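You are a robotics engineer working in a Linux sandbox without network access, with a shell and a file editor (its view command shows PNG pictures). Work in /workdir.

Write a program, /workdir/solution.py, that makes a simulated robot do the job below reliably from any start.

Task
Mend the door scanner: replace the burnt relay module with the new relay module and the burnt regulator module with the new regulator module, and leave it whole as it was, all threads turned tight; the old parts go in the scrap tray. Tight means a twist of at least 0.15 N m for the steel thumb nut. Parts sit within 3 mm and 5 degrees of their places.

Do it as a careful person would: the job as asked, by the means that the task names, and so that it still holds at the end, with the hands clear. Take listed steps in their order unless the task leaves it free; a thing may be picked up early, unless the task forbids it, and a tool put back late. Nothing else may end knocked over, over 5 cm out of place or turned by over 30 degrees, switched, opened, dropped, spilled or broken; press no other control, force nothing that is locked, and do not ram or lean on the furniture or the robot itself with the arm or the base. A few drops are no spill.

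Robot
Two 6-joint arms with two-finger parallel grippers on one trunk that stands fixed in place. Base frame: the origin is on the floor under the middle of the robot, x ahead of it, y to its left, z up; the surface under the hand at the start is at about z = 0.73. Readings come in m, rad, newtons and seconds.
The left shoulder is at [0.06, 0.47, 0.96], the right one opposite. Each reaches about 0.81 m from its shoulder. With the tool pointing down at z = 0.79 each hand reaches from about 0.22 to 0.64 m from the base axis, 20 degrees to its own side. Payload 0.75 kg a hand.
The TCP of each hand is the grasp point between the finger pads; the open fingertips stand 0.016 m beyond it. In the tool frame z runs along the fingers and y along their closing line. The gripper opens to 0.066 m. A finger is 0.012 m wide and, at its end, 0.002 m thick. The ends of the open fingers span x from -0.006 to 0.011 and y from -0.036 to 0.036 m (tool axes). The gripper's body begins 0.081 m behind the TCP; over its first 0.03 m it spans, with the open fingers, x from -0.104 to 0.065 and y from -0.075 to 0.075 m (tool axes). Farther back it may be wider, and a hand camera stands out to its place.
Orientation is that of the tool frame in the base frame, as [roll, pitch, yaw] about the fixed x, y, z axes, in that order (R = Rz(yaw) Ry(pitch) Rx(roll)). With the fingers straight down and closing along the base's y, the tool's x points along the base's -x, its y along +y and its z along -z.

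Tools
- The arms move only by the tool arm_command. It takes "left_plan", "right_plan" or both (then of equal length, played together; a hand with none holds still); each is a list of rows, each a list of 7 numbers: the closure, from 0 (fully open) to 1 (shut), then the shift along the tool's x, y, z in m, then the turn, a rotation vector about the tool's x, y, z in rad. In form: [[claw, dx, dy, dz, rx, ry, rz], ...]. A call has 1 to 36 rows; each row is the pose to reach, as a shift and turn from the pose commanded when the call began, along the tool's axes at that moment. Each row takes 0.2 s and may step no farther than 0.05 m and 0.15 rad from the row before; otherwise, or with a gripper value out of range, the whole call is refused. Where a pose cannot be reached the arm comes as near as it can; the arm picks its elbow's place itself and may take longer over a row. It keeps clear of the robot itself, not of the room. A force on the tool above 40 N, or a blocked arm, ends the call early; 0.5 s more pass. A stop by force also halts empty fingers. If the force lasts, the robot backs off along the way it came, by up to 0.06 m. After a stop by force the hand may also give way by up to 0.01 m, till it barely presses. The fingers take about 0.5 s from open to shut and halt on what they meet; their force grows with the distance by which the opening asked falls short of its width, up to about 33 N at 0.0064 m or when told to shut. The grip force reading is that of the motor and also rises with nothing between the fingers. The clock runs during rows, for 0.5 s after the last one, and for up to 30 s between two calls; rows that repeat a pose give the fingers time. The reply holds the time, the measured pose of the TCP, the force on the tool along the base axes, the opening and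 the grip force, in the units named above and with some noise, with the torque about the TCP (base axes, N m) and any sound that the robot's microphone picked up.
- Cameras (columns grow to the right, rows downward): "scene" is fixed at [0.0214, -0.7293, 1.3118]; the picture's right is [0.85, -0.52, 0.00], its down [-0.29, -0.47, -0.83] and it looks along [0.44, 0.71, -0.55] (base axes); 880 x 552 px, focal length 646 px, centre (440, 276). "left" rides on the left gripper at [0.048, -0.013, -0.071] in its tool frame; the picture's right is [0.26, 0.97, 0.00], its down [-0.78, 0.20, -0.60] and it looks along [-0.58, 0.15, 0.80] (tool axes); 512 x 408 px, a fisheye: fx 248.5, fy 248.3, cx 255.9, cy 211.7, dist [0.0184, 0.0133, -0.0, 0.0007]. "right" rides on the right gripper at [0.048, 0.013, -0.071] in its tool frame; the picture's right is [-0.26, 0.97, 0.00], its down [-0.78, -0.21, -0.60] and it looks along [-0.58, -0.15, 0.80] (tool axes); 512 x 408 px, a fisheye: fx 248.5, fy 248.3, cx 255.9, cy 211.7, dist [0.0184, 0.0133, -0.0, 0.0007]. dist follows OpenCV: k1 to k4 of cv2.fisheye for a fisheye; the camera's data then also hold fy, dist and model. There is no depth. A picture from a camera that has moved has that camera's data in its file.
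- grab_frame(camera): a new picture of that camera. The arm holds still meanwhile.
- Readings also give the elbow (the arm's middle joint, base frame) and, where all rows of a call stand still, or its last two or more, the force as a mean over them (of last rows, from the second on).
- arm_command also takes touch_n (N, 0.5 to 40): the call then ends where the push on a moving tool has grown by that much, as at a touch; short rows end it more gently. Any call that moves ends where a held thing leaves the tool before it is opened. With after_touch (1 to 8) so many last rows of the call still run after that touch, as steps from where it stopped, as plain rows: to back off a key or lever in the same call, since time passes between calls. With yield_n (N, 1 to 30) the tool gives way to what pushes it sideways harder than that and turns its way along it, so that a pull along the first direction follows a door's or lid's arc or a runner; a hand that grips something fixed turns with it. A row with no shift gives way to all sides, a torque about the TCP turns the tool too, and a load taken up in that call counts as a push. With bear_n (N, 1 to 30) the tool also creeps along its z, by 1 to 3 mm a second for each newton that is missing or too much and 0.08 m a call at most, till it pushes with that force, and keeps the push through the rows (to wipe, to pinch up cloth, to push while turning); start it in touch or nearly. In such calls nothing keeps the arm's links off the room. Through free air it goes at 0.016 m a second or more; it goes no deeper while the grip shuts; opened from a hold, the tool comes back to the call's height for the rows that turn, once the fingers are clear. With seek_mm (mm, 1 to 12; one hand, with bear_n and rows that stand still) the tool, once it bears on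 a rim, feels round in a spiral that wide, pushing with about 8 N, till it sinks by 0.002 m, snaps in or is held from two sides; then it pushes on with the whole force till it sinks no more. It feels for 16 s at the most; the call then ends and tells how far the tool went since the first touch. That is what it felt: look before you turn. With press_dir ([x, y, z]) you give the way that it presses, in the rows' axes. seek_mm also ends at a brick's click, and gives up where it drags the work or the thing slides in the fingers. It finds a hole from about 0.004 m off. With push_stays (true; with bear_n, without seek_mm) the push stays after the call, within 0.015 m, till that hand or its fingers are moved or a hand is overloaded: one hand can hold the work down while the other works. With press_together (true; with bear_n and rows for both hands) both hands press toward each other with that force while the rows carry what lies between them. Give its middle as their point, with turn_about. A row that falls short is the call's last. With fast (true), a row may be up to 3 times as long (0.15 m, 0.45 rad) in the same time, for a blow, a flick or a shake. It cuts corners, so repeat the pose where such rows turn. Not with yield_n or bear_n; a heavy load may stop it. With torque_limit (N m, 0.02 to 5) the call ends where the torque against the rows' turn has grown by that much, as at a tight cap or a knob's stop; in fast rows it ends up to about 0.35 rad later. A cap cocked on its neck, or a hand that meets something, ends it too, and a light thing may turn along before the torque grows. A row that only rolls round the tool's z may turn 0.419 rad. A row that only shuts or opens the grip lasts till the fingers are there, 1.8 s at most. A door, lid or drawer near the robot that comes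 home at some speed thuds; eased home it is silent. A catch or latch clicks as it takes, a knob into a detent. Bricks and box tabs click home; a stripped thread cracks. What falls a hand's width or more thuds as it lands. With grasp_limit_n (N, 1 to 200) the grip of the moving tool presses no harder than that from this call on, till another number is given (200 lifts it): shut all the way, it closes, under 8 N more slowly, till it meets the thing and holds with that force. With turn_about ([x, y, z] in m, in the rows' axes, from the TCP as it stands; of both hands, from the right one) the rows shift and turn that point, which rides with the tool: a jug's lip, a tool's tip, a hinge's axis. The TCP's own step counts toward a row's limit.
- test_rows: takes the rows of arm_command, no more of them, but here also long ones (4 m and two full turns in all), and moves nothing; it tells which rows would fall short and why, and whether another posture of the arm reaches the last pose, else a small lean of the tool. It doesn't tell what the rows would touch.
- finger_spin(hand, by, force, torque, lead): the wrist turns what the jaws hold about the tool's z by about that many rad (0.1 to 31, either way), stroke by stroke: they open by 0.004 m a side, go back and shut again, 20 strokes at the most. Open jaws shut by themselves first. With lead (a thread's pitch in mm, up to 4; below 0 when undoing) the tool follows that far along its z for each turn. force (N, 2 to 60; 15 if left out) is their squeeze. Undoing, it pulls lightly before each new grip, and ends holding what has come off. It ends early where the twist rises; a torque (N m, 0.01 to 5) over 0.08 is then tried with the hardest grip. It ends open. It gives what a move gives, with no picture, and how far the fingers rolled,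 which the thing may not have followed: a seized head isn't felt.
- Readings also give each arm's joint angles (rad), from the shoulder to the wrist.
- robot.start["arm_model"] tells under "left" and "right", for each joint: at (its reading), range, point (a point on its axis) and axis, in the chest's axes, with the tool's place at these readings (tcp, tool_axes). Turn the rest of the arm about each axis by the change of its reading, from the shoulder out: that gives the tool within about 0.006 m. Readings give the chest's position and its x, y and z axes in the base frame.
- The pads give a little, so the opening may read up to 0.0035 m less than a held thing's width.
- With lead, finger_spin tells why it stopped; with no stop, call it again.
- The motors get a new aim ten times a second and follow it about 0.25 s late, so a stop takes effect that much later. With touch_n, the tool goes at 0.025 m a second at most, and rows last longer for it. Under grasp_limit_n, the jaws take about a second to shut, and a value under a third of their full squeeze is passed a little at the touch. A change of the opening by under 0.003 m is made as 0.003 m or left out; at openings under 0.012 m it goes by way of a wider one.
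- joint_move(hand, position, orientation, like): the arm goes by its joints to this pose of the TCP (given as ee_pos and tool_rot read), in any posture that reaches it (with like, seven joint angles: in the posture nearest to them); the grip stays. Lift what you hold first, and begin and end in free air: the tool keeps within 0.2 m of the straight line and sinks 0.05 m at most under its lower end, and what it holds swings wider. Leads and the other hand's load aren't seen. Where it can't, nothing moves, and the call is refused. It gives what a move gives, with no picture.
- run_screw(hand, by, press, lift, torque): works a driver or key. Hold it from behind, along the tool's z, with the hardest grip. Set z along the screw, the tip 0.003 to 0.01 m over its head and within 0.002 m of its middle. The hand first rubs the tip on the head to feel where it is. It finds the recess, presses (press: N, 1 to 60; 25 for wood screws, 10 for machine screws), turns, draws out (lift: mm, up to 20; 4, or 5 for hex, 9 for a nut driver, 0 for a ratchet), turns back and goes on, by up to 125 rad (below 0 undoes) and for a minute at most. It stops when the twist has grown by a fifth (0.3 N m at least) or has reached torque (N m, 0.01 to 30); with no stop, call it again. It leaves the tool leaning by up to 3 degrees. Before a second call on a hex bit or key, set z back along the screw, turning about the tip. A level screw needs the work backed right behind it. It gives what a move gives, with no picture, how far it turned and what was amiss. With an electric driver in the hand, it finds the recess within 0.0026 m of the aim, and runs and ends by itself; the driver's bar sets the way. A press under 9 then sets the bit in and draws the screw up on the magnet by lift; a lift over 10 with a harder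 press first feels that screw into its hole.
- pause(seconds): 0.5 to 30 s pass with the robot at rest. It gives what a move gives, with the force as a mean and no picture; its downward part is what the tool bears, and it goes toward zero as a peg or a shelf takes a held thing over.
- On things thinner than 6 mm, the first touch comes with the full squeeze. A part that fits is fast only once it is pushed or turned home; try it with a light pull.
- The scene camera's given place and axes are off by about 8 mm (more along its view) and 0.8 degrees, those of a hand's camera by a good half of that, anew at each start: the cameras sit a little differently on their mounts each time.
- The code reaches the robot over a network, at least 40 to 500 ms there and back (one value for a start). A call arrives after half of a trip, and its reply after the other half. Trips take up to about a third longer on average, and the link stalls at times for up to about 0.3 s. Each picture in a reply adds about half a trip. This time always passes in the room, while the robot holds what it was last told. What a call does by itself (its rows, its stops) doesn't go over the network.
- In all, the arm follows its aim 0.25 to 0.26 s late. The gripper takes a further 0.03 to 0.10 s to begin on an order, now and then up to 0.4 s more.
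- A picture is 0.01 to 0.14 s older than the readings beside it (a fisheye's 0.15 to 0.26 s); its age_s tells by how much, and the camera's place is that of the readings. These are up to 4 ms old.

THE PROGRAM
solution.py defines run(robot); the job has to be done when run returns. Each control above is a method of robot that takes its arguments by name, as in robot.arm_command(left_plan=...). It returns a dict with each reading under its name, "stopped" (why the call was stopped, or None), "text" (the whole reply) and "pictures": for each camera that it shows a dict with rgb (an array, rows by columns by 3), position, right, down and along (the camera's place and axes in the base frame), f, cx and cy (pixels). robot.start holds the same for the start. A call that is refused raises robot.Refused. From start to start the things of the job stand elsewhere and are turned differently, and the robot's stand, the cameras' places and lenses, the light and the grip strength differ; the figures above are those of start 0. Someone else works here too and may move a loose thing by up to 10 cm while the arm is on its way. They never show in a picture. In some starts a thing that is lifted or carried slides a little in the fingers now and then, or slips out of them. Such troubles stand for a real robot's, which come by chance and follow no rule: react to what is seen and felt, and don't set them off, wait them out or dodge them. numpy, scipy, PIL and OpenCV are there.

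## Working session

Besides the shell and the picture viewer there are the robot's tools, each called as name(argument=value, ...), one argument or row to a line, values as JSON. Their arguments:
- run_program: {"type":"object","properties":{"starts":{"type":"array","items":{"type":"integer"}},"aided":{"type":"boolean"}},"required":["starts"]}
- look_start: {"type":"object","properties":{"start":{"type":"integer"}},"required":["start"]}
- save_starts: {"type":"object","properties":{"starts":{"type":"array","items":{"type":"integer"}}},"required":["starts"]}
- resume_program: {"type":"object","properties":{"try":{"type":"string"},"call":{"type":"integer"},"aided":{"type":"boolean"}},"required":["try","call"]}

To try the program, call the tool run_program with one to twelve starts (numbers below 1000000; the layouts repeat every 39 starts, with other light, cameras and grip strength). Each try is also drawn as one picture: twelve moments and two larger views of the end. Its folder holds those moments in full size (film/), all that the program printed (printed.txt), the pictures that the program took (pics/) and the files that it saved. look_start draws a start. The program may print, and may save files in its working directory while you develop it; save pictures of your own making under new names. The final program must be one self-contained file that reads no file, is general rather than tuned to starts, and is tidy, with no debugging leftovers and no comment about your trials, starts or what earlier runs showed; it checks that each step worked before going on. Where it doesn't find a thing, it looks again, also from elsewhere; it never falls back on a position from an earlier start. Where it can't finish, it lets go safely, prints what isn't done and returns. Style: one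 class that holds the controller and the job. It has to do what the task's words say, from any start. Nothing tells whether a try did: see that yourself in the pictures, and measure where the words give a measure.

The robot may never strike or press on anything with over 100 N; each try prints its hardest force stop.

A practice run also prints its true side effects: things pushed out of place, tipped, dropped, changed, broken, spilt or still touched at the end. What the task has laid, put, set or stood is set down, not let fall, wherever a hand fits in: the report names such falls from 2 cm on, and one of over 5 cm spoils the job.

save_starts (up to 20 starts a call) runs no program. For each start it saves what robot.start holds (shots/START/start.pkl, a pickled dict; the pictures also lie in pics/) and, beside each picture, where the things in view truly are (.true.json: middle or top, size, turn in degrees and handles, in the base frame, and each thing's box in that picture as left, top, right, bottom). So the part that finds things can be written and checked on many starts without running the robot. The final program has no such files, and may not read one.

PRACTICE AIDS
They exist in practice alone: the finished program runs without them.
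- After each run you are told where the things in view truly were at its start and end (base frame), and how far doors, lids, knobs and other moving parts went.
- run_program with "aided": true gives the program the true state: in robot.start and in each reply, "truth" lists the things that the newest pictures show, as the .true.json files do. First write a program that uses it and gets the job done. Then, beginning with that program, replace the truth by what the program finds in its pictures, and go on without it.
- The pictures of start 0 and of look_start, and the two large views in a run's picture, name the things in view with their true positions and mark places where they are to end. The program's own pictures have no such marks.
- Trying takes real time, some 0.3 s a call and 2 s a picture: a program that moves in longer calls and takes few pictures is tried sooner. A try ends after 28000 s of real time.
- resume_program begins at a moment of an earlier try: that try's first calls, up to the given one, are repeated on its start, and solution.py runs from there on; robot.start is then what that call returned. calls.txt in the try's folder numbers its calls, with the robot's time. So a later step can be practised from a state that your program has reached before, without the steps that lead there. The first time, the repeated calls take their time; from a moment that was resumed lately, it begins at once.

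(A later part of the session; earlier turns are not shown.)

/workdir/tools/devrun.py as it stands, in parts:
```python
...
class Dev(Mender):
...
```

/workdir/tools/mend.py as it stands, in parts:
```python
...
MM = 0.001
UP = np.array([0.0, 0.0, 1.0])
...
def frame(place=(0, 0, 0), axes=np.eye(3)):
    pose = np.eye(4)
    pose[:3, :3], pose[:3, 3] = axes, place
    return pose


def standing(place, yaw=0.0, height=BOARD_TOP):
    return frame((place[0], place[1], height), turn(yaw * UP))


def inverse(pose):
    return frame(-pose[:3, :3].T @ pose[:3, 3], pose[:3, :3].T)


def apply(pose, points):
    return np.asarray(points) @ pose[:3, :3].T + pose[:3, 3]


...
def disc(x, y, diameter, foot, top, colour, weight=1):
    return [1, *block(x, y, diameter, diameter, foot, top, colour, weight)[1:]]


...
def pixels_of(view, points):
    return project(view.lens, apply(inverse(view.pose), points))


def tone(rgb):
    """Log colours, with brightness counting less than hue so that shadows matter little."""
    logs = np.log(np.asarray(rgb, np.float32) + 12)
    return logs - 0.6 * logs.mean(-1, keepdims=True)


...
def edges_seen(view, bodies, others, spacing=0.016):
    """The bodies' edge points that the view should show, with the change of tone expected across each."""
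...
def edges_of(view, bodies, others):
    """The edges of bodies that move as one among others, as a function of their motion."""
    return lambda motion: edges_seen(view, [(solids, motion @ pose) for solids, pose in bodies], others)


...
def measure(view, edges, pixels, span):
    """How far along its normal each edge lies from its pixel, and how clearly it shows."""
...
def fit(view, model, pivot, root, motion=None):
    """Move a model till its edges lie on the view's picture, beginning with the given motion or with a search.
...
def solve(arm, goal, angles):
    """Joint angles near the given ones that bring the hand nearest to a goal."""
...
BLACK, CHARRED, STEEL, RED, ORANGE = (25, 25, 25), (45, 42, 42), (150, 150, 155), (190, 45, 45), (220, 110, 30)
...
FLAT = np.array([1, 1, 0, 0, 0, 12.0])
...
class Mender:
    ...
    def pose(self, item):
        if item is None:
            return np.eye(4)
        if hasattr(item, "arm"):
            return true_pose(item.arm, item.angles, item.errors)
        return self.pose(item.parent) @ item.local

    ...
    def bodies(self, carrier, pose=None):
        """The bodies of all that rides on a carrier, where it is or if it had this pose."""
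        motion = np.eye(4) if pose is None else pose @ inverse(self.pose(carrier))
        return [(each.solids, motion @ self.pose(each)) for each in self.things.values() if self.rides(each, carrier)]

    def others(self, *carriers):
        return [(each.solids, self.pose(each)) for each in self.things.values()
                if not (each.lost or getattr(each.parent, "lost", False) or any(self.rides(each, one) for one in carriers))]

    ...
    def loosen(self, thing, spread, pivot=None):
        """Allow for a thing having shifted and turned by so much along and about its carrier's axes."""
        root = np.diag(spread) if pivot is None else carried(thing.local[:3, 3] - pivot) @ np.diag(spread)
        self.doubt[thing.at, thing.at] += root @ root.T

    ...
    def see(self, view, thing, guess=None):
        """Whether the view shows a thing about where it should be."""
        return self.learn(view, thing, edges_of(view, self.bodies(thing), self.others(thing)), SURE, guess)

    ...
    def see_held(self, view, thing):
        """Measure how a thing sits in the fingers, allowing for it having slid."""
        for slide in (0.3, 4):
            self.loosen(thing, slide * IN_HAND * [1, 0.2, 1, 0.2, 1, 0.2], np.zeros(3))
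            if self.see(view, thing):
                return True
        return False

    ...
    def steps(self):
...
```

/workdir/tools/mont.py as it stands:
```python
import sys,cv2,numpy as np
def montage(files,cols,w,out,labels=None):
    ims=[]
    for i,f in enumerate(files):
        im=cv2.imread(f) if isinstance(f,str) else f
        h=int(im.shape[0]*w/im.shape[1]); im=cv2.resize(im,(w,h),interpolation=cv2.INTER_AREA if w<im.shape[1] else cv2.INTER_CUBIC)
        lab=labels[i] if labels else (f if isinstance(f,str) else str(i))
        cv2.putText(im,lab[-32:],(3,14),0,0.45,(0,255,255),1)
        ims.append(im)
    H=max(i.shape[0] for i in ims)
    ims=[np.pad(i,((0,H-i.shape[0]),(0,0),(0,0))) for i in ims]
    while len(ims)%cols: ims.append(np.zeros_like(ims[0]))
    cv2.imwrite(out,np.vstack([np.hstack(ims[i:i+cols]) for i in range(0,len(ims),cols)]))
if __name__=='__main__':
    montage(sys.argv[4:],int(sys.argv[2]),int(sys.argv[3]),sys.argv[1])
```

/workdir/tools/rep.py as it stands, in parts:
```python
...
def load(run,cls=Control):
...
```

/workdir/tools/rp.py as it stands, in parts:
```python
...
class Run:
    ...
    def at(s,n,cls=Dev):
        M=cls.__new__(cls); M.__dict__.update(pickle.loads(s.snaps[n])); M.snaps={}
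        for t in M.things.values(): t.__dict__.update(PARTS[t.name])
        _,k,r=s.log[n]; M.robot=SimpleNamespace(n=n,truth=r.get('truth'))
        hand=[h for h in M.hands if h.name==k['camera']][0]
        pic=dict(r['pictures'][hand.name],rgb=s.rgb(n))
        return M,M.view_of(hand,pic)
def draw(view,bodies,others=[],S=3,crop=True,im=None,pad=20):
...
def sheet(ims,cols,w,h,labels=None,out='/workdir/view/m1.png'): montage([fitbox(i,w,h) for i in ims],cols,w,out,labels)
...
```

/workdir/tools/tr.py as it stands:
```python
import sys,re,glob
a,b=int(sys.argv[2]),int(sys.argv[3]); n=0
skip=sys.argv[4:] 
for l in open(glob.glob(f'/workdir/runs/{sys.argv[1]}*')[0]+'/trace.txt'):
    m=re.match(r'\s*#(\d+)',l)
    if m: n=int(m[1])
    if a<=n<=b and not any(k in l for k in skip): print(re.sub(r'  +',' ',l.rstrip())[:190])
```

View /workdir/view/m1.png

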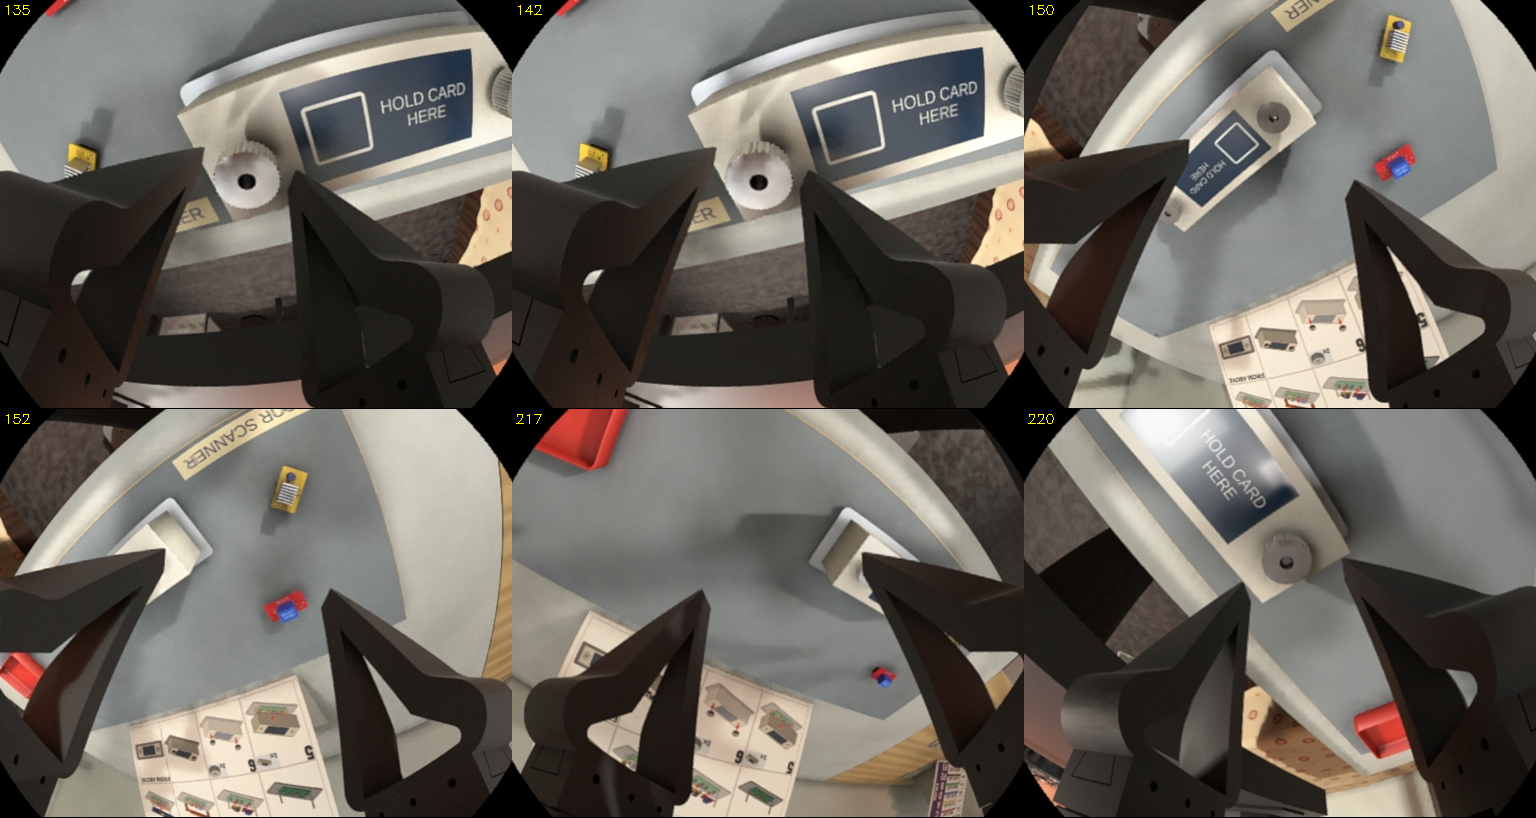

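```bash
cd /workdir; cat > tools/truths.py <<'E'
import sys,pickle,glob,numpy as np
L=pickle.load(open(glob.glob(f'/workdir/runs/{sys.argv[1]}*')[0]+'/log.pkl','rb'))
last=None; a,b=(int(sys.argv[3]),int(sys.argv[4])) if len(sys.argv)>3 else (0,9999)
for n in sorted(L):
    ts=[t for t in L[n][2].get('truth') or [] if sys.argv[2] in t['name']]
    if not ts or not a<=n<=b: continue
    cur=[(tuple(t['centre']),t.get('yaw'),t.get('tilt')) for t in ts]
    if last is None or len(cur)!=len(last) or any(np.abs(np.subtract(c[0],l[0])).max()>0.0015 or abs(c[2]-l[2])>2 for c,l in zip(cur,last)): print(n,cur); last=cur
E
python3 tools/truths.py 025_start0 'new regulator' | head; python3 tools/truths.py 025_start0 'board' | head -3; python3 tools/truths.py 027_start1 'new relay' | head -3;  python3 tools/truths.py 027_start6 'new relay' | head -3; python3 tools/tr.py 027_start1 655 745 match
```

```text
0 [((0.328, 0.154, 0.753), -42.0, 0)]
47 [((0.38, 0.234, 0.752), -27.0, 100)]
0 [((0.406, -0.065, 0.735), -90.0, 0)]
0 [((0.325, 0.13, 0.753), 20.0, 0)]
24 [((0.343, 0.074, 0.753), 45.0, 0)]
40 [((0.342, 0.075, 0.759), 45.0, 0)]
0 [((0.466, 0.191, 0.753), 155.0, 0)]
150 [((0.444, 0.263, 0.753), -174.0, 0)]
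364 [((0.445, 0.261, 0.754), -174.0, 1)]
#655 settle l 6 calls miss[-0.1 0.2 -0.7][-0.1 0.4 -0.3]
#656 grip l 0 (200,) -> 21.1
#661 grip l 40 () -> 40.2
#662 ===== STEP 17 screw_on ['right nut'] t=1192
#663 pick right right nut (0.0,0.0,-737.0|0.0,t0.0)
#665 see r right nut: ok 0.45 d[-0.1 0.2 0. ][ 0. -0. -0.] (372.3,-169.5,0.0|45.1,t0.0) err[4.3 7.5 0. ] dyaw 168.1 tilt 0
#667 see r right nut: ok 0.38 d[-0.1 0.2 0. ][ 0. -0. -0.] (372.2,-169.4,0.0|45.1,t0.0) err[4.2 7.6 0. ] dyaw 168.1 tilt 0
#668 settle r 1 calls miss[ 0.9 -0.3 0.9][ 0.1 -0.1 0.2]
#669 settle r 1 calls miss[0.3 0.2 1. ][0.3 0.1 0.1]
#670 grip r 0 () -> 21.1
#670 slip_on right right nut (-0.0,-66.0,-681.0|-148.2,t0.0)
#674 see r right nut: ok 0.37 d[-0. -0.2 0.3][-1. 1.5 0. ] (375.9,-62.5,89.8|-146.2,t1.8) err[ 1.1 7.6 -1.1] dyaw 166.8 tilt 1
#674 see r scanner: ok 0.69 d[-1. 0.6 0.4][ 0.1 -0.1 -0.2] (372.6,4.2,0.0|1.7,t0.0) err[2.6 9.2 0.5] dyaw 0.7 tilt 0
#676 see r right nut: ok 0.42 d[-0.6 -0.4 0.8][-0.3 0.8 -0. ] (373.7,-62.8,78.8|-146.5,t1.0) err[ 0.8 7.3 -0.2] dyaw 167.5 tilt 1
#676 see r scanner: ok 0.68 d[-0.2 0.2 0.3][ 0. -0.2 0. ] (372.2,4.2,0.0|1.7,t0.0) err[2.2 9.2 0.5] dyaw 0.7 tilt 0
#678 settle r 2 calls miss[-0.1 -0.5 -0.1][-0.1 0.1 -0.1]
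#680 see r right nut: ok 0.46 d[0. 0. 0.1][-0.1 0.2 -0. ] (374.9,-60.3,70.2|-146.4,t0.1) err[ 0.9 6.7 -0.8] dyaw 166.6 tilt 1
#680 see r scanner: ok 0.62 d[0.3 0. 0.2][ 0.1 -0.2 0. ] (372.3,4.2,0.0|1.7,t0.0) err[2.3 9.2 0.5] dyaw 0.7 tilt 0
#684 settle r 4 calls miss[-0.1 0.2 -0.7][ 0. -0.1 0. ]
#686 see r right nut: ok 0.44 d[-0. -0. 0.1][-0. 0.1 -0. ] (373.7,-62.0,69.7|-146.5,t0.5) err[ 0.7 7.1 -1.2] dyaw 165.5 tilt 1
#686 see r scanner: ok 0.64 d[ 0.4 -0.1 0.1][ 0. -0.2 -0. ] (372.4,4.1,0.0|1.7,t0.0) err[2.4 9.1 0.5] dyaw 0.7 tilt 0
#688 settle r 2 calls miss[0. 0.4 0. ][-0.1 -0. 0.1]
#690 see r right nut: ok 0.49 d[-0. -0. 0.2][-0.1 0.3 -0. ] (375.4,-62.1,70.3|-146.5,t0.2) err[ 1.5 6.9 -0.6] dyaw 165.5 tilt 0
#690 see r scanner: ok 0.63 d[0.3 0.3 0.3][ 0.1 -0.1 0. ] (372.5,4.3,0.0|1.8,t0.0) err[2.5 9.3 0.5] dyaw 0.8 tilt 0
#695 settle r 5 calls miss[ 0.2 0. -0.5][ 0. 0.1 -0.1]
#697 see r right nut: ok 0.52 d[0. 0. 0.1][-0.1 0.3 -0. ] (376.0,-60.2,70.4|-146.3,t0.4) err[ 1. 6.9 -0.5] dyaw 165.7 tilt 1
#697 see r scanner: ok 0.63 d[0.3 0.1 0.2][ 0. -0.1 -0. ] (372.6,4.4,0.0|1.7,t0.0) err[2.6 9.4 0.5] dyaw 0.7 tilt 0
#700 settle r 3 calls miss[ 0.1 -0.2 0.4][ 0.1 -0.3 0.1]
#702 see r right nut: ok 0.49 d[0. 0. 0.][ 0. 0.1 -0. ] (374.2,-61.0,70.3|-146.6,t0.3) err[ 1.2 7. -0.6] dyaw 165.4 tilt 0
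#702 see r scanner: ok 0.67 d[ 0.2 -0.1 0.1][ 0. -0.1 -0. ] (372.6,4.3,0.0|1.7,t0.0) err[2.6 9.3 0.5] dyaw 0.7 tilt 0
#703 settle r 1 calls miss[-0.1 0. 0.4][ 0. -0. -0.3]
#705 see r right nut: ok 0.5 d[0. 0. 0.1][-0.1 0.2 -0. ] (377.0,-61.8,70.5|-146.2,t0.3) err[ 1.1 7.2 -0.4] dyaw 164.8 tilt 0
#705 see r scanner: ok 0.63 d[0. 0. 0.2][ 0. -0.1 0. ] (372.6,4.3,0.0|1.8,t0.0) err[2.6 9.3 0.5] dyaw 0.8 tilt 0
#713 settle r 8 calls miss[-0.6 -0.4 -0.4][-0.1 0.3 0.3]
#715 see r right nut: ok 0.51 d[0. 0. 0.][-0. 0.1 -0. ] (375.1,-59.2,70.6|-146.7,t0.0) err[ 1.1 7.8 -0.4] dyaw 165.3 tilt 1
#715 see r scanner: ok 0.67 d[0. 0.1 0.1][ 0. -0.1 0. ] (372.5,4.4,0.0|1.8,t0.0) err[2.5 9.4 0.5] dyaw 0.8 tilt 0
#723 settle r 8 calls miss[-1.2 -1.4 -1.7][-0.3 0.2 0.1]
#725 see r right nut: ok 0.51 d[-0. 0. 0.][-0. 0.1 -0. ] (375.0,-61.3,70.7|-146.4,t0.1) err[ 1.1 7.7 -0.2] dyaw 164.6 tilt 1
#725 see r scanner: ok 0.65 d[0.3 0.2 0.2][ 0. -0.1 -0. ] (372.6,4.4,0.0|1.8,t0.0) err[2.6 9.4 0.5] dyaw 0.8 tilt 0
#727 settle r 2 calls miss[-0.2 -0.3 0.1][-0. 0.1 -0.2]
#729 see r right nut: ok 0.5 d[0. 0. 0.1][-0. 0.1 -0. ] (376.9,-59.9,70.6|-146.2,t0.3) err[ 0.9 7.1 -0.4] dyaw 164.8 tilt 1
#729 see r scanner: ok 0.64 d[ 0.1 -0.1 0.1][ 0. -0.1 0. ] (372.6,4.4,0.0|1.8,t0.0) err[2.6 9.4 0.5] dyaw 0.8 tilt 0
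#730 settle r 1 calls miss[ 0. -0.5 0.2][ 0. 0.1 -0.1]
#732 see r right nut: ok 0.47 d[-0. 0. -0.][-0. 0.1 -0. ] (372.9,-60.0,70.6|-146.3,t0.3) err[ 1. 7. -0.4] dyaw 164.7 tilt 1
#732 see r scanner: ok 0.71 d[0.1 0.2 0.1][ 0. -0.1 -0. ] (372.6,4.4,0.0|1.7,t0.0) err[2.6 9.4 0.5] dyaw 0.7 tilt 0
#736 settle r 4 calls miss[-0.2 -0.4 -0.3][-0.2 -0. 0. ]
#738 see r right nut: ok 0.5 d[0. 0. 0.1][-0.1 0.2 -0. ] (375.8,-62.9,70.7|-146.5,t0.2) err[ 1.8 7.1 -0.2] dyaw 164.5 tilt 1
#738 see r scanner: ok 0.68 d[0.2 0.1 0.1][ 0. -0.1 0. ] (372.6,4.5,0.0|1.8,t0.0) err[2.6 9.5 0.5] dyaw 0.8 tilt 0
#741 settle r 3 calls miss[ 0.1 0.2 -0.8][-0. -0.1 -0.1]
#743 see r right nut: ok 0.51 d[-0. 0. 0.1][-0. 0.1 -0. ] (375.8,-58.8,70.9|-146.3,t0.3) err[ 1.8 7.2 -0. ] dyaw 164.7 tilt 1
#743 see r scanner: ok 0.67 d[ 0. -0. 0.3][ 0.1 -0.1 0. ] (372.5,4.4,0.0|1.8,t0.0) err[2.5 9.4 0.5] dyaw 0.8 tilt 0
Trouble: the right nut doesn't go on
#743 free_hands
#743 set_down right right nut (372.7,-169.2,0.0|0.0,t0.0)
```

```bash
cd /workdir; python3 tools/rp.py 027_start1 3 667:right 674:right:s 680:right:s 674:scanner:s 676:scanner:s 680:scanner:s; python3 tools/truths.py 027_start1 'cover' 560 700;  python3 tools/truths.py 027_start1 'back plate' 560 700; python3 tools/truths.py 027_start1 'nut' 660 790 | cut -c1-150
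```

```text
#674 see r right nut: ok 0.36 d[ 0.1 -0.5  0.8][-0.8  1.2  0. ] (376.0,-62.7,90.4|-146.2,t1.5) err[ 1.2  7.3 -0.6] dyaw 166.8 tilt 1
#680 see r right nut: ok 0.47 d[0.  0.  0.1][-0.   0.1 -0. ] (374.9,-60.3,70.2|-146.4,t0.1) err[ 0.9  6.7 -0.8] dyaw 166.6 tilt 1
#674 see r scanner: ok 0.68 d[-1.   0.6  0.4][ 0.1 -0.1 -0.2] (372.6,4.2,0.0|1.7,t0.0) err[2.6 9.2 0.5] dyaw 0.7 tilt 0
#676 see r scanner: ok 0.68 d[-0.2  0.2  0.3][ 0.  -0.2  0. ] (372.2,4.2,0.0|1.7,t0.0) err[2.2 9.2 0.5] dyaw 0.7 tilt 0
#680 see r scanner: ok 0.62 d[0.3 0.  0.2][ 0.1 -0.2  0. ] (372.3,4.2,0.0|1.7,t0.0) err[2.3 9.2 0.5] dyaw 0.7 tilt 0
560 [((0.372, -0.006, 0.789), -89.0, 0)]
561 [((0.371, -0.008, 0.784), -89.0, 0)]
563 [((0.372, -0.007, 0.774), -89.0, 1)]
622 [((0.371, -0.005, 0.774), -89.0, 0)]
560 [((0.371, -0.008, 0.776), -89.0, 0)]
622 [((0.371, -0.006, 0.777), -89.0, 0)]
660 [((0.369, 0.061, 0.808), -71.0, 0), ((0.368, -0.177, 0.748), 147.0, 0)]
671 [((0.369, 0.061, 0.808), -71.0, 0), ((0.367, -0.179, 0.832), 148.0, 0)]
672 [((0.369, 0.061, 0.808), -71.0, 0), ((0.374, -0.11, 0.836), -105.0, 1)]
673 [((0.369, 0.061, 0.808), -71.0, 0), ((0.375, -0.07, 0.839), -43.0, 1)]
675 [((0.369, 0.061, 0.808), -71.0, 0), ((0.373, -0.07, 0.827), -44.0, 1)]
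677 [((0.369, 0.061, 0.808), -71.0, 0), ((0.374, -0.068, 0.822), -44.0, 2)]
679 [((0.369, 0.061, 0.808), -71.0, 0), ((0.374, -0.067, 0.819), -43.0, 1)]
681 [((0.369, 0.061, 0.808), -71.0, 0), ((0.373, -0.069, 0.821), -43.0, 1)]
683 [((0.369, 0.061, 0.808), -71.0, 0), ((0.374, -0.067, 0.823), -43.0, 1)]
685 [((0.369, 0.061, 0.808), -71.0, 0), ((0.373, -0.069, 0.819), -42.0, 0)]
687 [((0.369, 0.061, 0.808), -71.0, 0), ((0.374, -0.072, 0.82), -42.0, 1)]
688 [((0.369, 0.061, 0.808), -71.0, 0), ((0.374, -0.07, 0.821), -42.0, 0)]
689 [((0.369, 0.061, 0.808), -71.0, 0), ((0.374, -0.069, 0.819), -42.0, 0)]
691 [((0.369, 0.061, 0.808), -71.0, 0), ((0.375, -0.067, 0.822), -42.0, 0)]
696 [((0.369, 0.061, 0.808), -71.0, 0), ((0.375, -0.068, 0.819), -42.0, 1)]
699 [((0.369, 0.061, 0.808), -71.0, 0), ((0.373, -0.07, 0.82), -42.0, 1)]
701 [((0.369, 0.061, 0.808), -71.0, 0), ((0.373, -0.068, 0.819), -42.0, 0)]
703 [((0.369, 0.061, 0.808), -71.0, 0), ((0.375, -0.069, 0.821), -41.0, 0)]
704 [((0.369, 0.061, 0.808), -71.0, 0), ((0.376, -0.069, 0.819), -41.0, 0)]
706 [((0.369, 0.061, 0.808), -71.0, 0), ((0.374, -0.067, 0.821), -41.0, 1)]
714 [((0.369, 0.061, 0.808), -71.0, 0), ((0.374, -0.067, 0.819), -42.0, 1)]
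716 [((0.369, 0.061, 0.808), -71.0, 0), ((0.373, -0.068, 0.823), -41.0, 1)]
717 [((0.369, 0.061, 0.808), -71.0, 0), ((0.373, -0.069, 0.821), -41.0, 1)]
718 [((0.369, 0.061, 0.808), -71.0, 0), ((0.373, -0.071, 0.822), -41.0, 1)]
719 [((0.369, 0.061, 0.808), -71.0, 0), ((0.374, -0.069, 0.821), -42.0, 1)]
720 [((0.369, 0.061, 0.808), -71.0, 0), ((0.373, -0.071, 0.82), -42.0, 1)]
722 [((0.369, 0.061, 0.808), -71.0, 0), ((0.374, -0.069, 0.823), -42.0, 1)]
724 [((0.369, 0.061, 0.808), -71.0, 0), ((0.374, -0.069, 0.819), -41.0, 1)]
726 [((0.369, 0.061, 0.808), -71.0, 0), ((0.376, -0.068, 0.821), -41.0, 1)]
728 [((0.369, 0.061, 0.808), -71.0, 0), ((0.376, -0.067, 0.819), -41.0, 1)]
730 [((0.369, 0.061, 0.808), -71.0, 0), ((0.372, -0.067, 0.821), -41.0, 1)]
731 [((0.369, 0.061, 0.808), -71.0, 0), ((0.372, -0.067, 0.819), -41.0, 1)]
733 [((0.369, 0.061, 0.808), -71.0, 0), ((0.375, -0.071, 0.821), -41.0, 1)]
737 [((0.369, 0.061, 0.808), -71.0, 0), ((0.374, -0.07, 0.819), -41.0, 1)]
739 [((0.369, 0.061, 0.808), -71.0, 0), ((0.374, -0.066, 0.82), -41.0, 1)]
741 [((0.369, 0.061, 0.808), -71.0, 0), ((0.374, -0.067, 0.822), -41.0, 1)]
742 [((0.369, 0.061, 0.808), -71.0, 0), ((0.374, -0.066, 0.819), -41.0, 1)]
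744 [((0.369, 0.061, 0.808), -71.0, 0), ((0.375, -0.065, 0.831), -41.0, 1)]
745 [((0.369, 0.061, 0.808), -71.0, 0), ((0.371, -0.134, 0.832), -172.0, 5)]
746 [((0.369, 0.061, 0.808), -71.0, 0), ((0.369, -0.175, 0.833), 105.0, 2)]
748 [((0.369, 0.061, 0.808), -71.0, 0), ((0.367, -0.177, 0.75), 105.0, 5)]
750 [((0.369, 0.061, 0.808), -71.0, 0), ((0.366, -0.177, 0.748), 105.0, 0)]
762 [((0.369, 0.061, 0.808), -71.0, 0), ((0.365, -0.176, 0.831), 105.0, 1)]
763 [((0.369, 0.061, 0.808), -71.0, 0), ((0.372, -0.109, 0.835), -147.0, 1)]
764 [((0.369, 0.061, 0.808), -71.0, 0), ((0.374, -0.069, 0.837), -86.0, 1)]
766 [((0.369, 0.061, 0.808), -71.0, 0), ((0.372, -0.071, 0.823), -86.0, 1)]
768 [((0.369, 0.061, 0.808), -71.0, 0), ((0.373, -0.069, 0.82), -86.0, 2)]
771 [((0.369, 0.061, 0.808), -71.0, 0), ((0.372, -0.071, 0.814), -85.0, 0)]
782 [((0.369, 0.061, 0.808), -71.0, 0), ((0.372, -0.071, 0.812), 144.0, 0)]
```

View /workdir/view/m1.png

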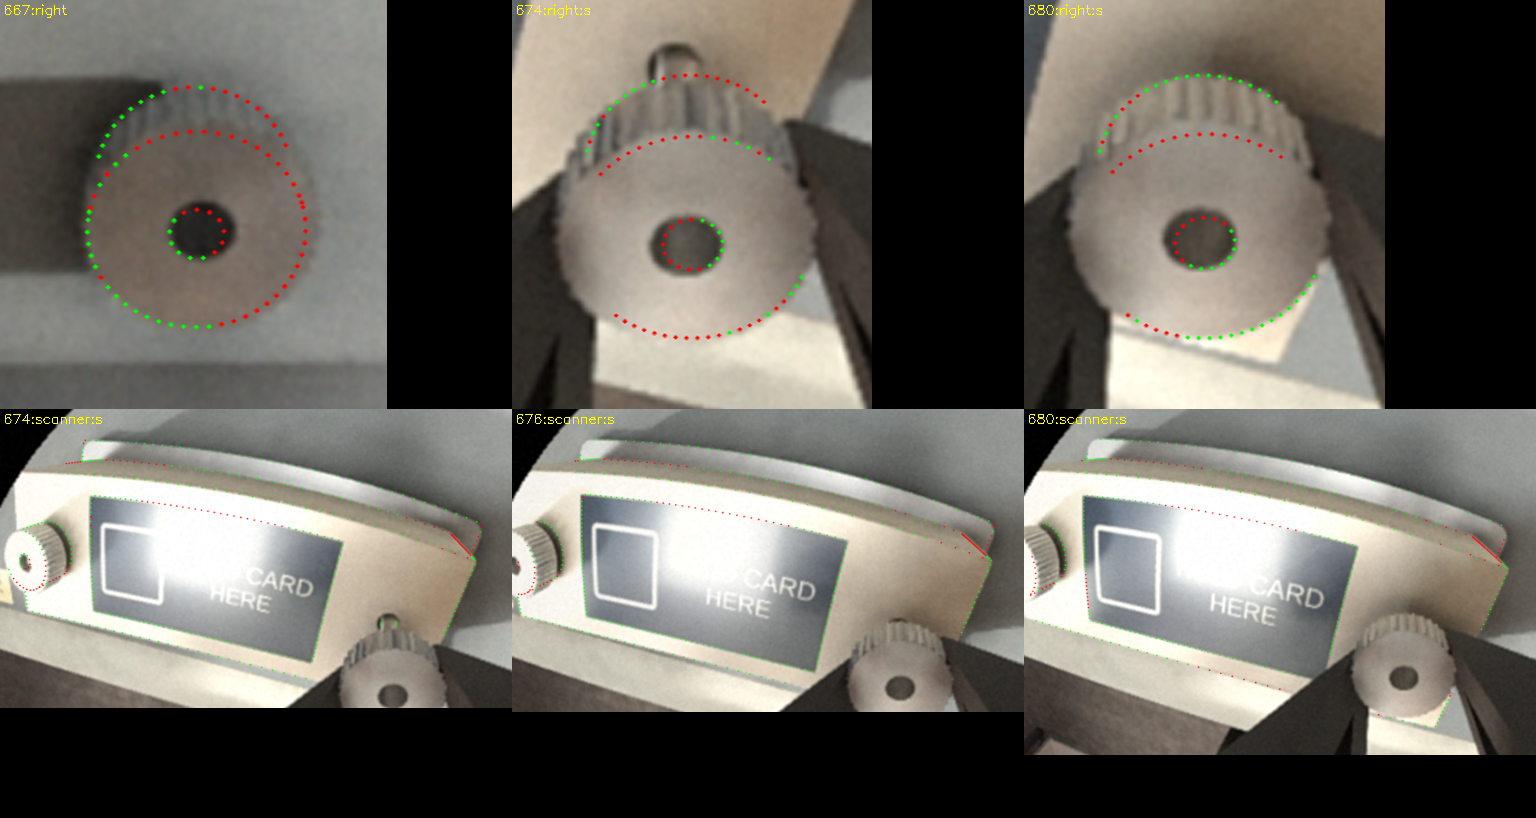

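```bash
cd /workdir; cat > tools/t1.py <<'E'
from rp import *
R=Run('027_start1')
ims=[]
for n in (674,680,743,766):
    n=min(R.files,key=lambda m:abs(m-n))
    M,v=R.at(n); nut=M.things['right nut']; M.see_held(v,nut); M.loosen(M.scanner,0.001*FLAT); M.see(v,M.scanner)
    S=M.pose(M.scanner)
    St=standing((0.3705,-0.005),np.radians(1.3))
    t=[t for t in M.robot.truth if 'nut' in t['name']][1]
    c=apply(S@inverse(St),t['centre'])
    print(n,'true in est',c*1e3,'est',apply(M.pose(nut),(0,0,.007))*1e3,'cam',v.pose[:3,3]*1e3,'local',nut.local[:3,3]*1e3, 'mount',M.hands[1].errors[16:]*1e3)
    ims.append(draw(v,[(nut.solids,frame(c-0.007*UP))],S=5))
    ims.append(draw(v,[(M.scanner.solids[2:3]*1.0,S)],S=5,pad=40))
sheet(ims,4,384,384)
E
python3 tools/t1.py | grep -v '^#'
```

```text
674 true in est [377.6 -60.8 839. ] est [376.1 -62.3 837.8] cam [419.9 -44.9 914.6] local [-0.1  0.1  3.7] mount [ 1.5 -3.1  7.  -1.7 -8.8 -7.3]
680 true in est [376.3 -57.8 819. ] est [374.9 -60.3 818.2] cam [415.9 -44.3 896.2] local [-0.8  0.1  2.8] mount [ 1.5 -3.1  7.  -1.8 -9.  -7.4]
743 true in est [376.5 -56.6 819. ] est [375.8 -58.8 818.9] cam [414.4 -43.4 897.3] local [-0.7  0.   2. ] mount [ 1.5 -3.2  7.1 -2.  -9.6 -7.5]
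765 true in est [376.5 -59.6 837. ] est [375.8 -60.9 838.9] cam [419.2 -43.5 914. ] local [ 0.9 -0.2  2.4] mount [ 1.5 -3.1  7.1 -1.9 -9.6 -7.5]
```

View /workdir/view/m1.png

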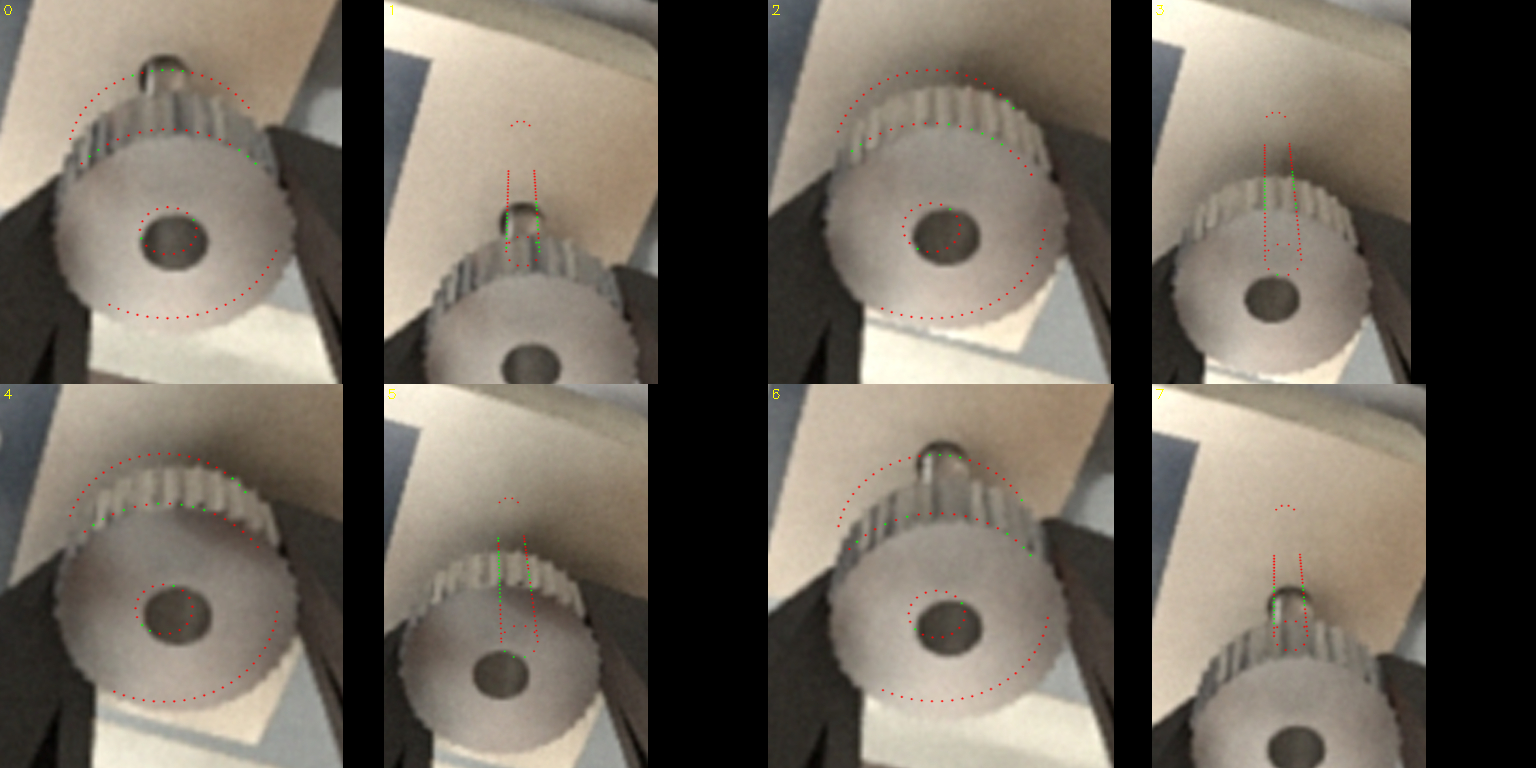

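```bash
cd /workdir; cat > tools/t2.py <<'E'
from rp import *
import pickle
Dev.say=lambda s,*a: None
# nut on its seat: pose from the scanner fit, measure ring offsets
data=[]
for run in ('027_start1','027_start3','027_start5','027_start6','027_start8'):
    R=Run(run); steps=pickle.load(open(R.dir+'/steps.pkl','rb'))
    for k,name in ((4,'left nut'),(5,'right nut')):
        ns=[n for n in sorted(R.files) if n>steps[k][0]][:2]
        for n in ns:
            M,v=R.at(n); M.loosen(M.scanner,0.001*FLAT); M.see(v,M.scanner)
            data.append((M,v,M.things[name],n))
ims=[draw(v,M.bodies(t),M.others(t),S=6,pad=12) for M,v,t,n in data[:12]]
sheet(ims,4,384,384)
pickle.dump([(v.rgb,v.lens,v.pose,v.clear,M.pose(t),M.others(t)) for M,v,t,n in data],open('/tmp/nuts.pkl','wb'))
E
python3 tools/t2.py | grep -v '^#'
```

```text
(no output)
```

View /workdir/view/m1.png

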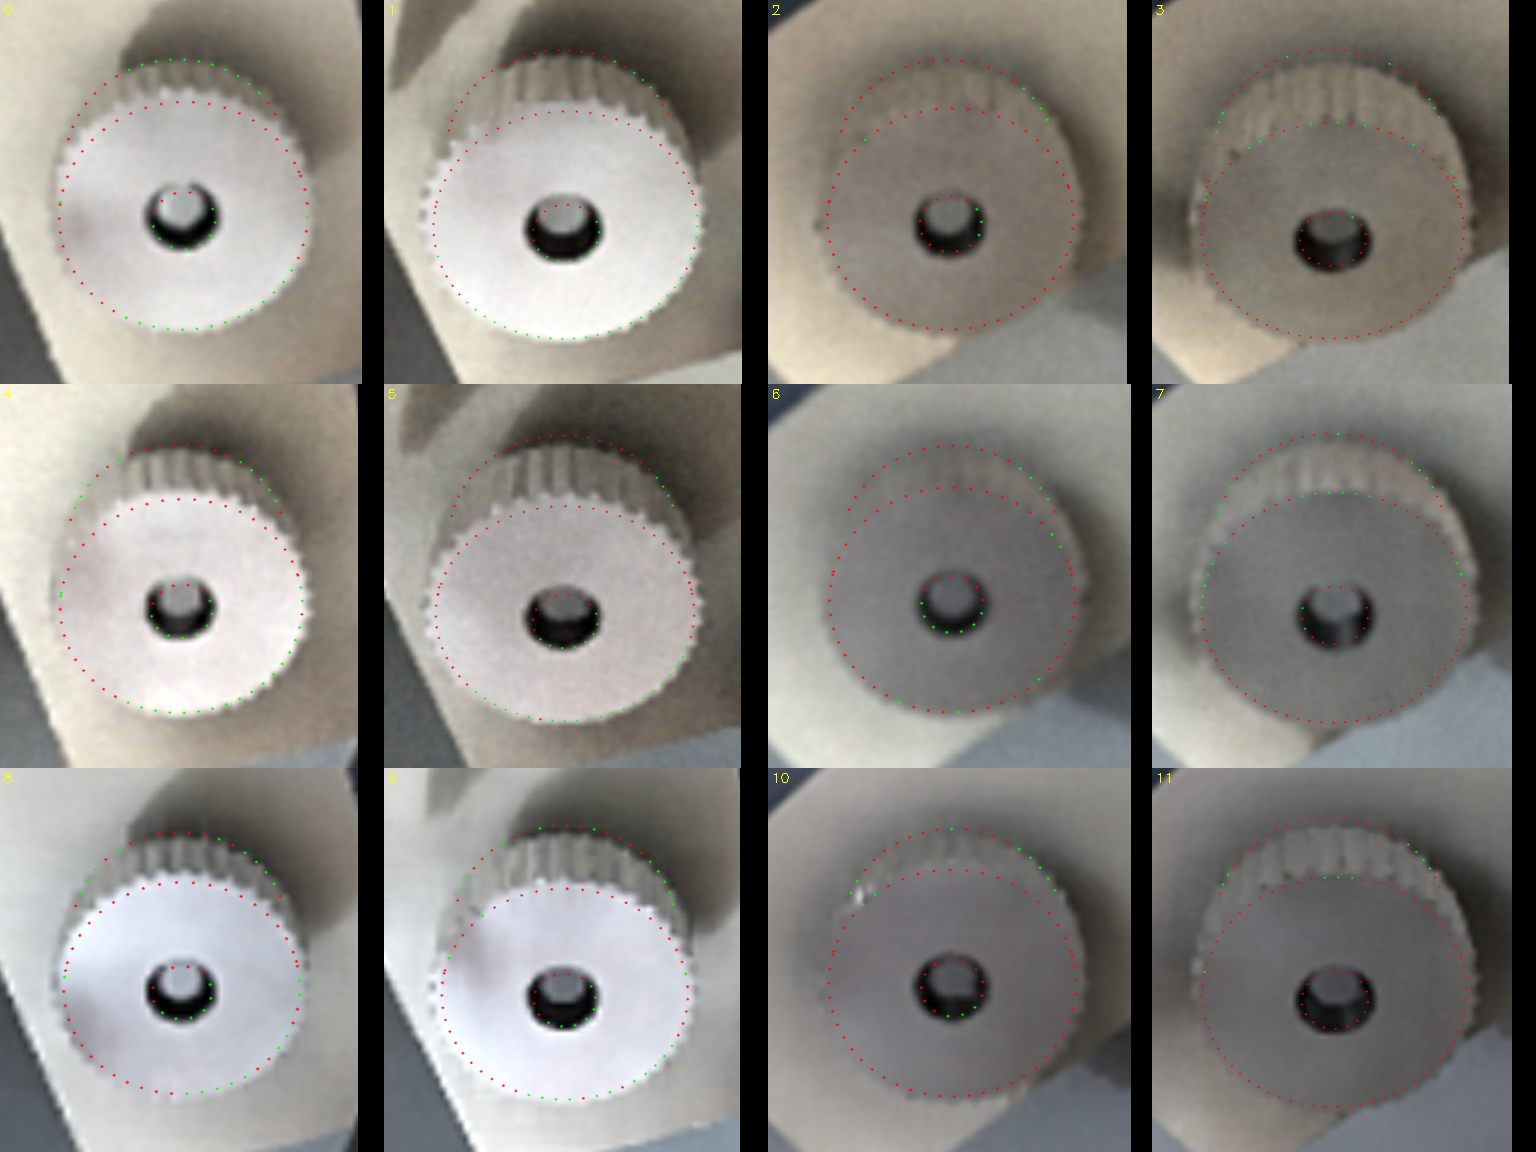

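```bash
cd /workdir; cat > tools/t3.py <<'E'
from rp import *
import pickle
data=pickle.load(open('/tmp/nuts.pkl','rb'))
def solids(p): return np.array([disc(0,0,p[0],p[3],p[2],STEEL,-0.5),disc(0,0,p[1],p[2],p[2]+0.1,(60,60,60),2)],float)
p=np.array([23,6.6,14,2.]); 
for it in range(6):
    A=[];b=[];W=[];ims=[]
    for i,(rgb,lens,pose,clear,T,others) in enumerate(data):
        v=SimpleNamespace(rgb=rgb,tones=tone(rgb),lens=lens,pose=pose,clear=clear)
        s=solids(p)
        m,sh,_=fit(v,edges_of(v,[(s,T)],others),T[:3,3],np.diag([1e-3,1e-3,1e-5,1e-4,1e-4,1e-4]),np.eye(4))
        T=m@T; e=edges_seen(v,[(s,T)],others,0.008); px=pixels_of(v,e.points); off,cl=measure(v,e,px,2)
        loc=apply(inverse(T),e.points); r=np.hypot(*loc[:,:2].T); rad=np.c_[loc[:,:2]/r[:,None],0*r]@T[:3,:3].T
        outer=r>0.006; top=loc[:,2]>0.0139*p[2]/14; foot=loc[:,2]<p[3]*MM+1e-5
        def d(vec): return ((pixels_of(v,e.points+1e-4*vec)-px)*e.normals).sum(1)*10
        row=np.zeros((len(px),4+2*len(data)))
        row[:,0]=d(rad*0.5)*outer; row[:,1]=d(rad*0.5)*~outer; row[:,2]=d(UP[None])*top; row[:,3]=d(UP[None])*foot
        row[:,4+2*i]=d(np.array([[1.,0,0]])); row[:,5+2*i]=d(np.array([[0,1.,0]]))
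        A.append(row); b.append(off); W.append(cl*(cl>0.3)/(1+(off/0.8)**2))
        if it==5 and i<12: ims.append(draw(v,[(s,T)],others,S=6,pad=12)); print(round(sh,2),m[:3,3]*0+(apply(m,T[:3,3])-T[:3,3])*1e3)
    A=np.vstack(A); b=np.concatenate(b); W=np.concatenate(W)
    x=np.linalg.solve((A.T*W)@A+np.diag([.01,.01,1e5,.01]+[1]*(2*len(data))),(A.T*W)@b); p+=x[:4]; print(np.round(p,2).tolist())
sheet(ims,4,384,384)
E
python3 tools/t3.py
```

```text
[23.22, 6.46, 14.0, 3.46]
[23.3, 6.45, 14.0, 4.08]
[23.33, 6.45, 14.0, 4.24]
[23.34, 6.45, 14.0, 4.29]
[23.35, 6.45, 14.0, 4.31]
0.86 [ 0.5  0.  -0. ]
0.88 [ 0.5  0.1 -0. ]
0.72 [-0.1 -0.   0. ]
0.81 [-0.1 -0.2  0. ]
0.86 [ 0.3  0.1 -0. ]
0.9 [ 0.4  0.1 -0. ]
0.68 [ 0.1  0.1 -0. ]
0.75 [ 0.1 -0.2  0. ]
0.9 [ 0.2  0.  -0. ]
0.85 [ 0.2  0.1 -0. ]
0.73 [0. 0. 0.]
0.77 [ 0.1 -0.1  0. ]
[23.35, 6.45, 14.0, 4.32]
```

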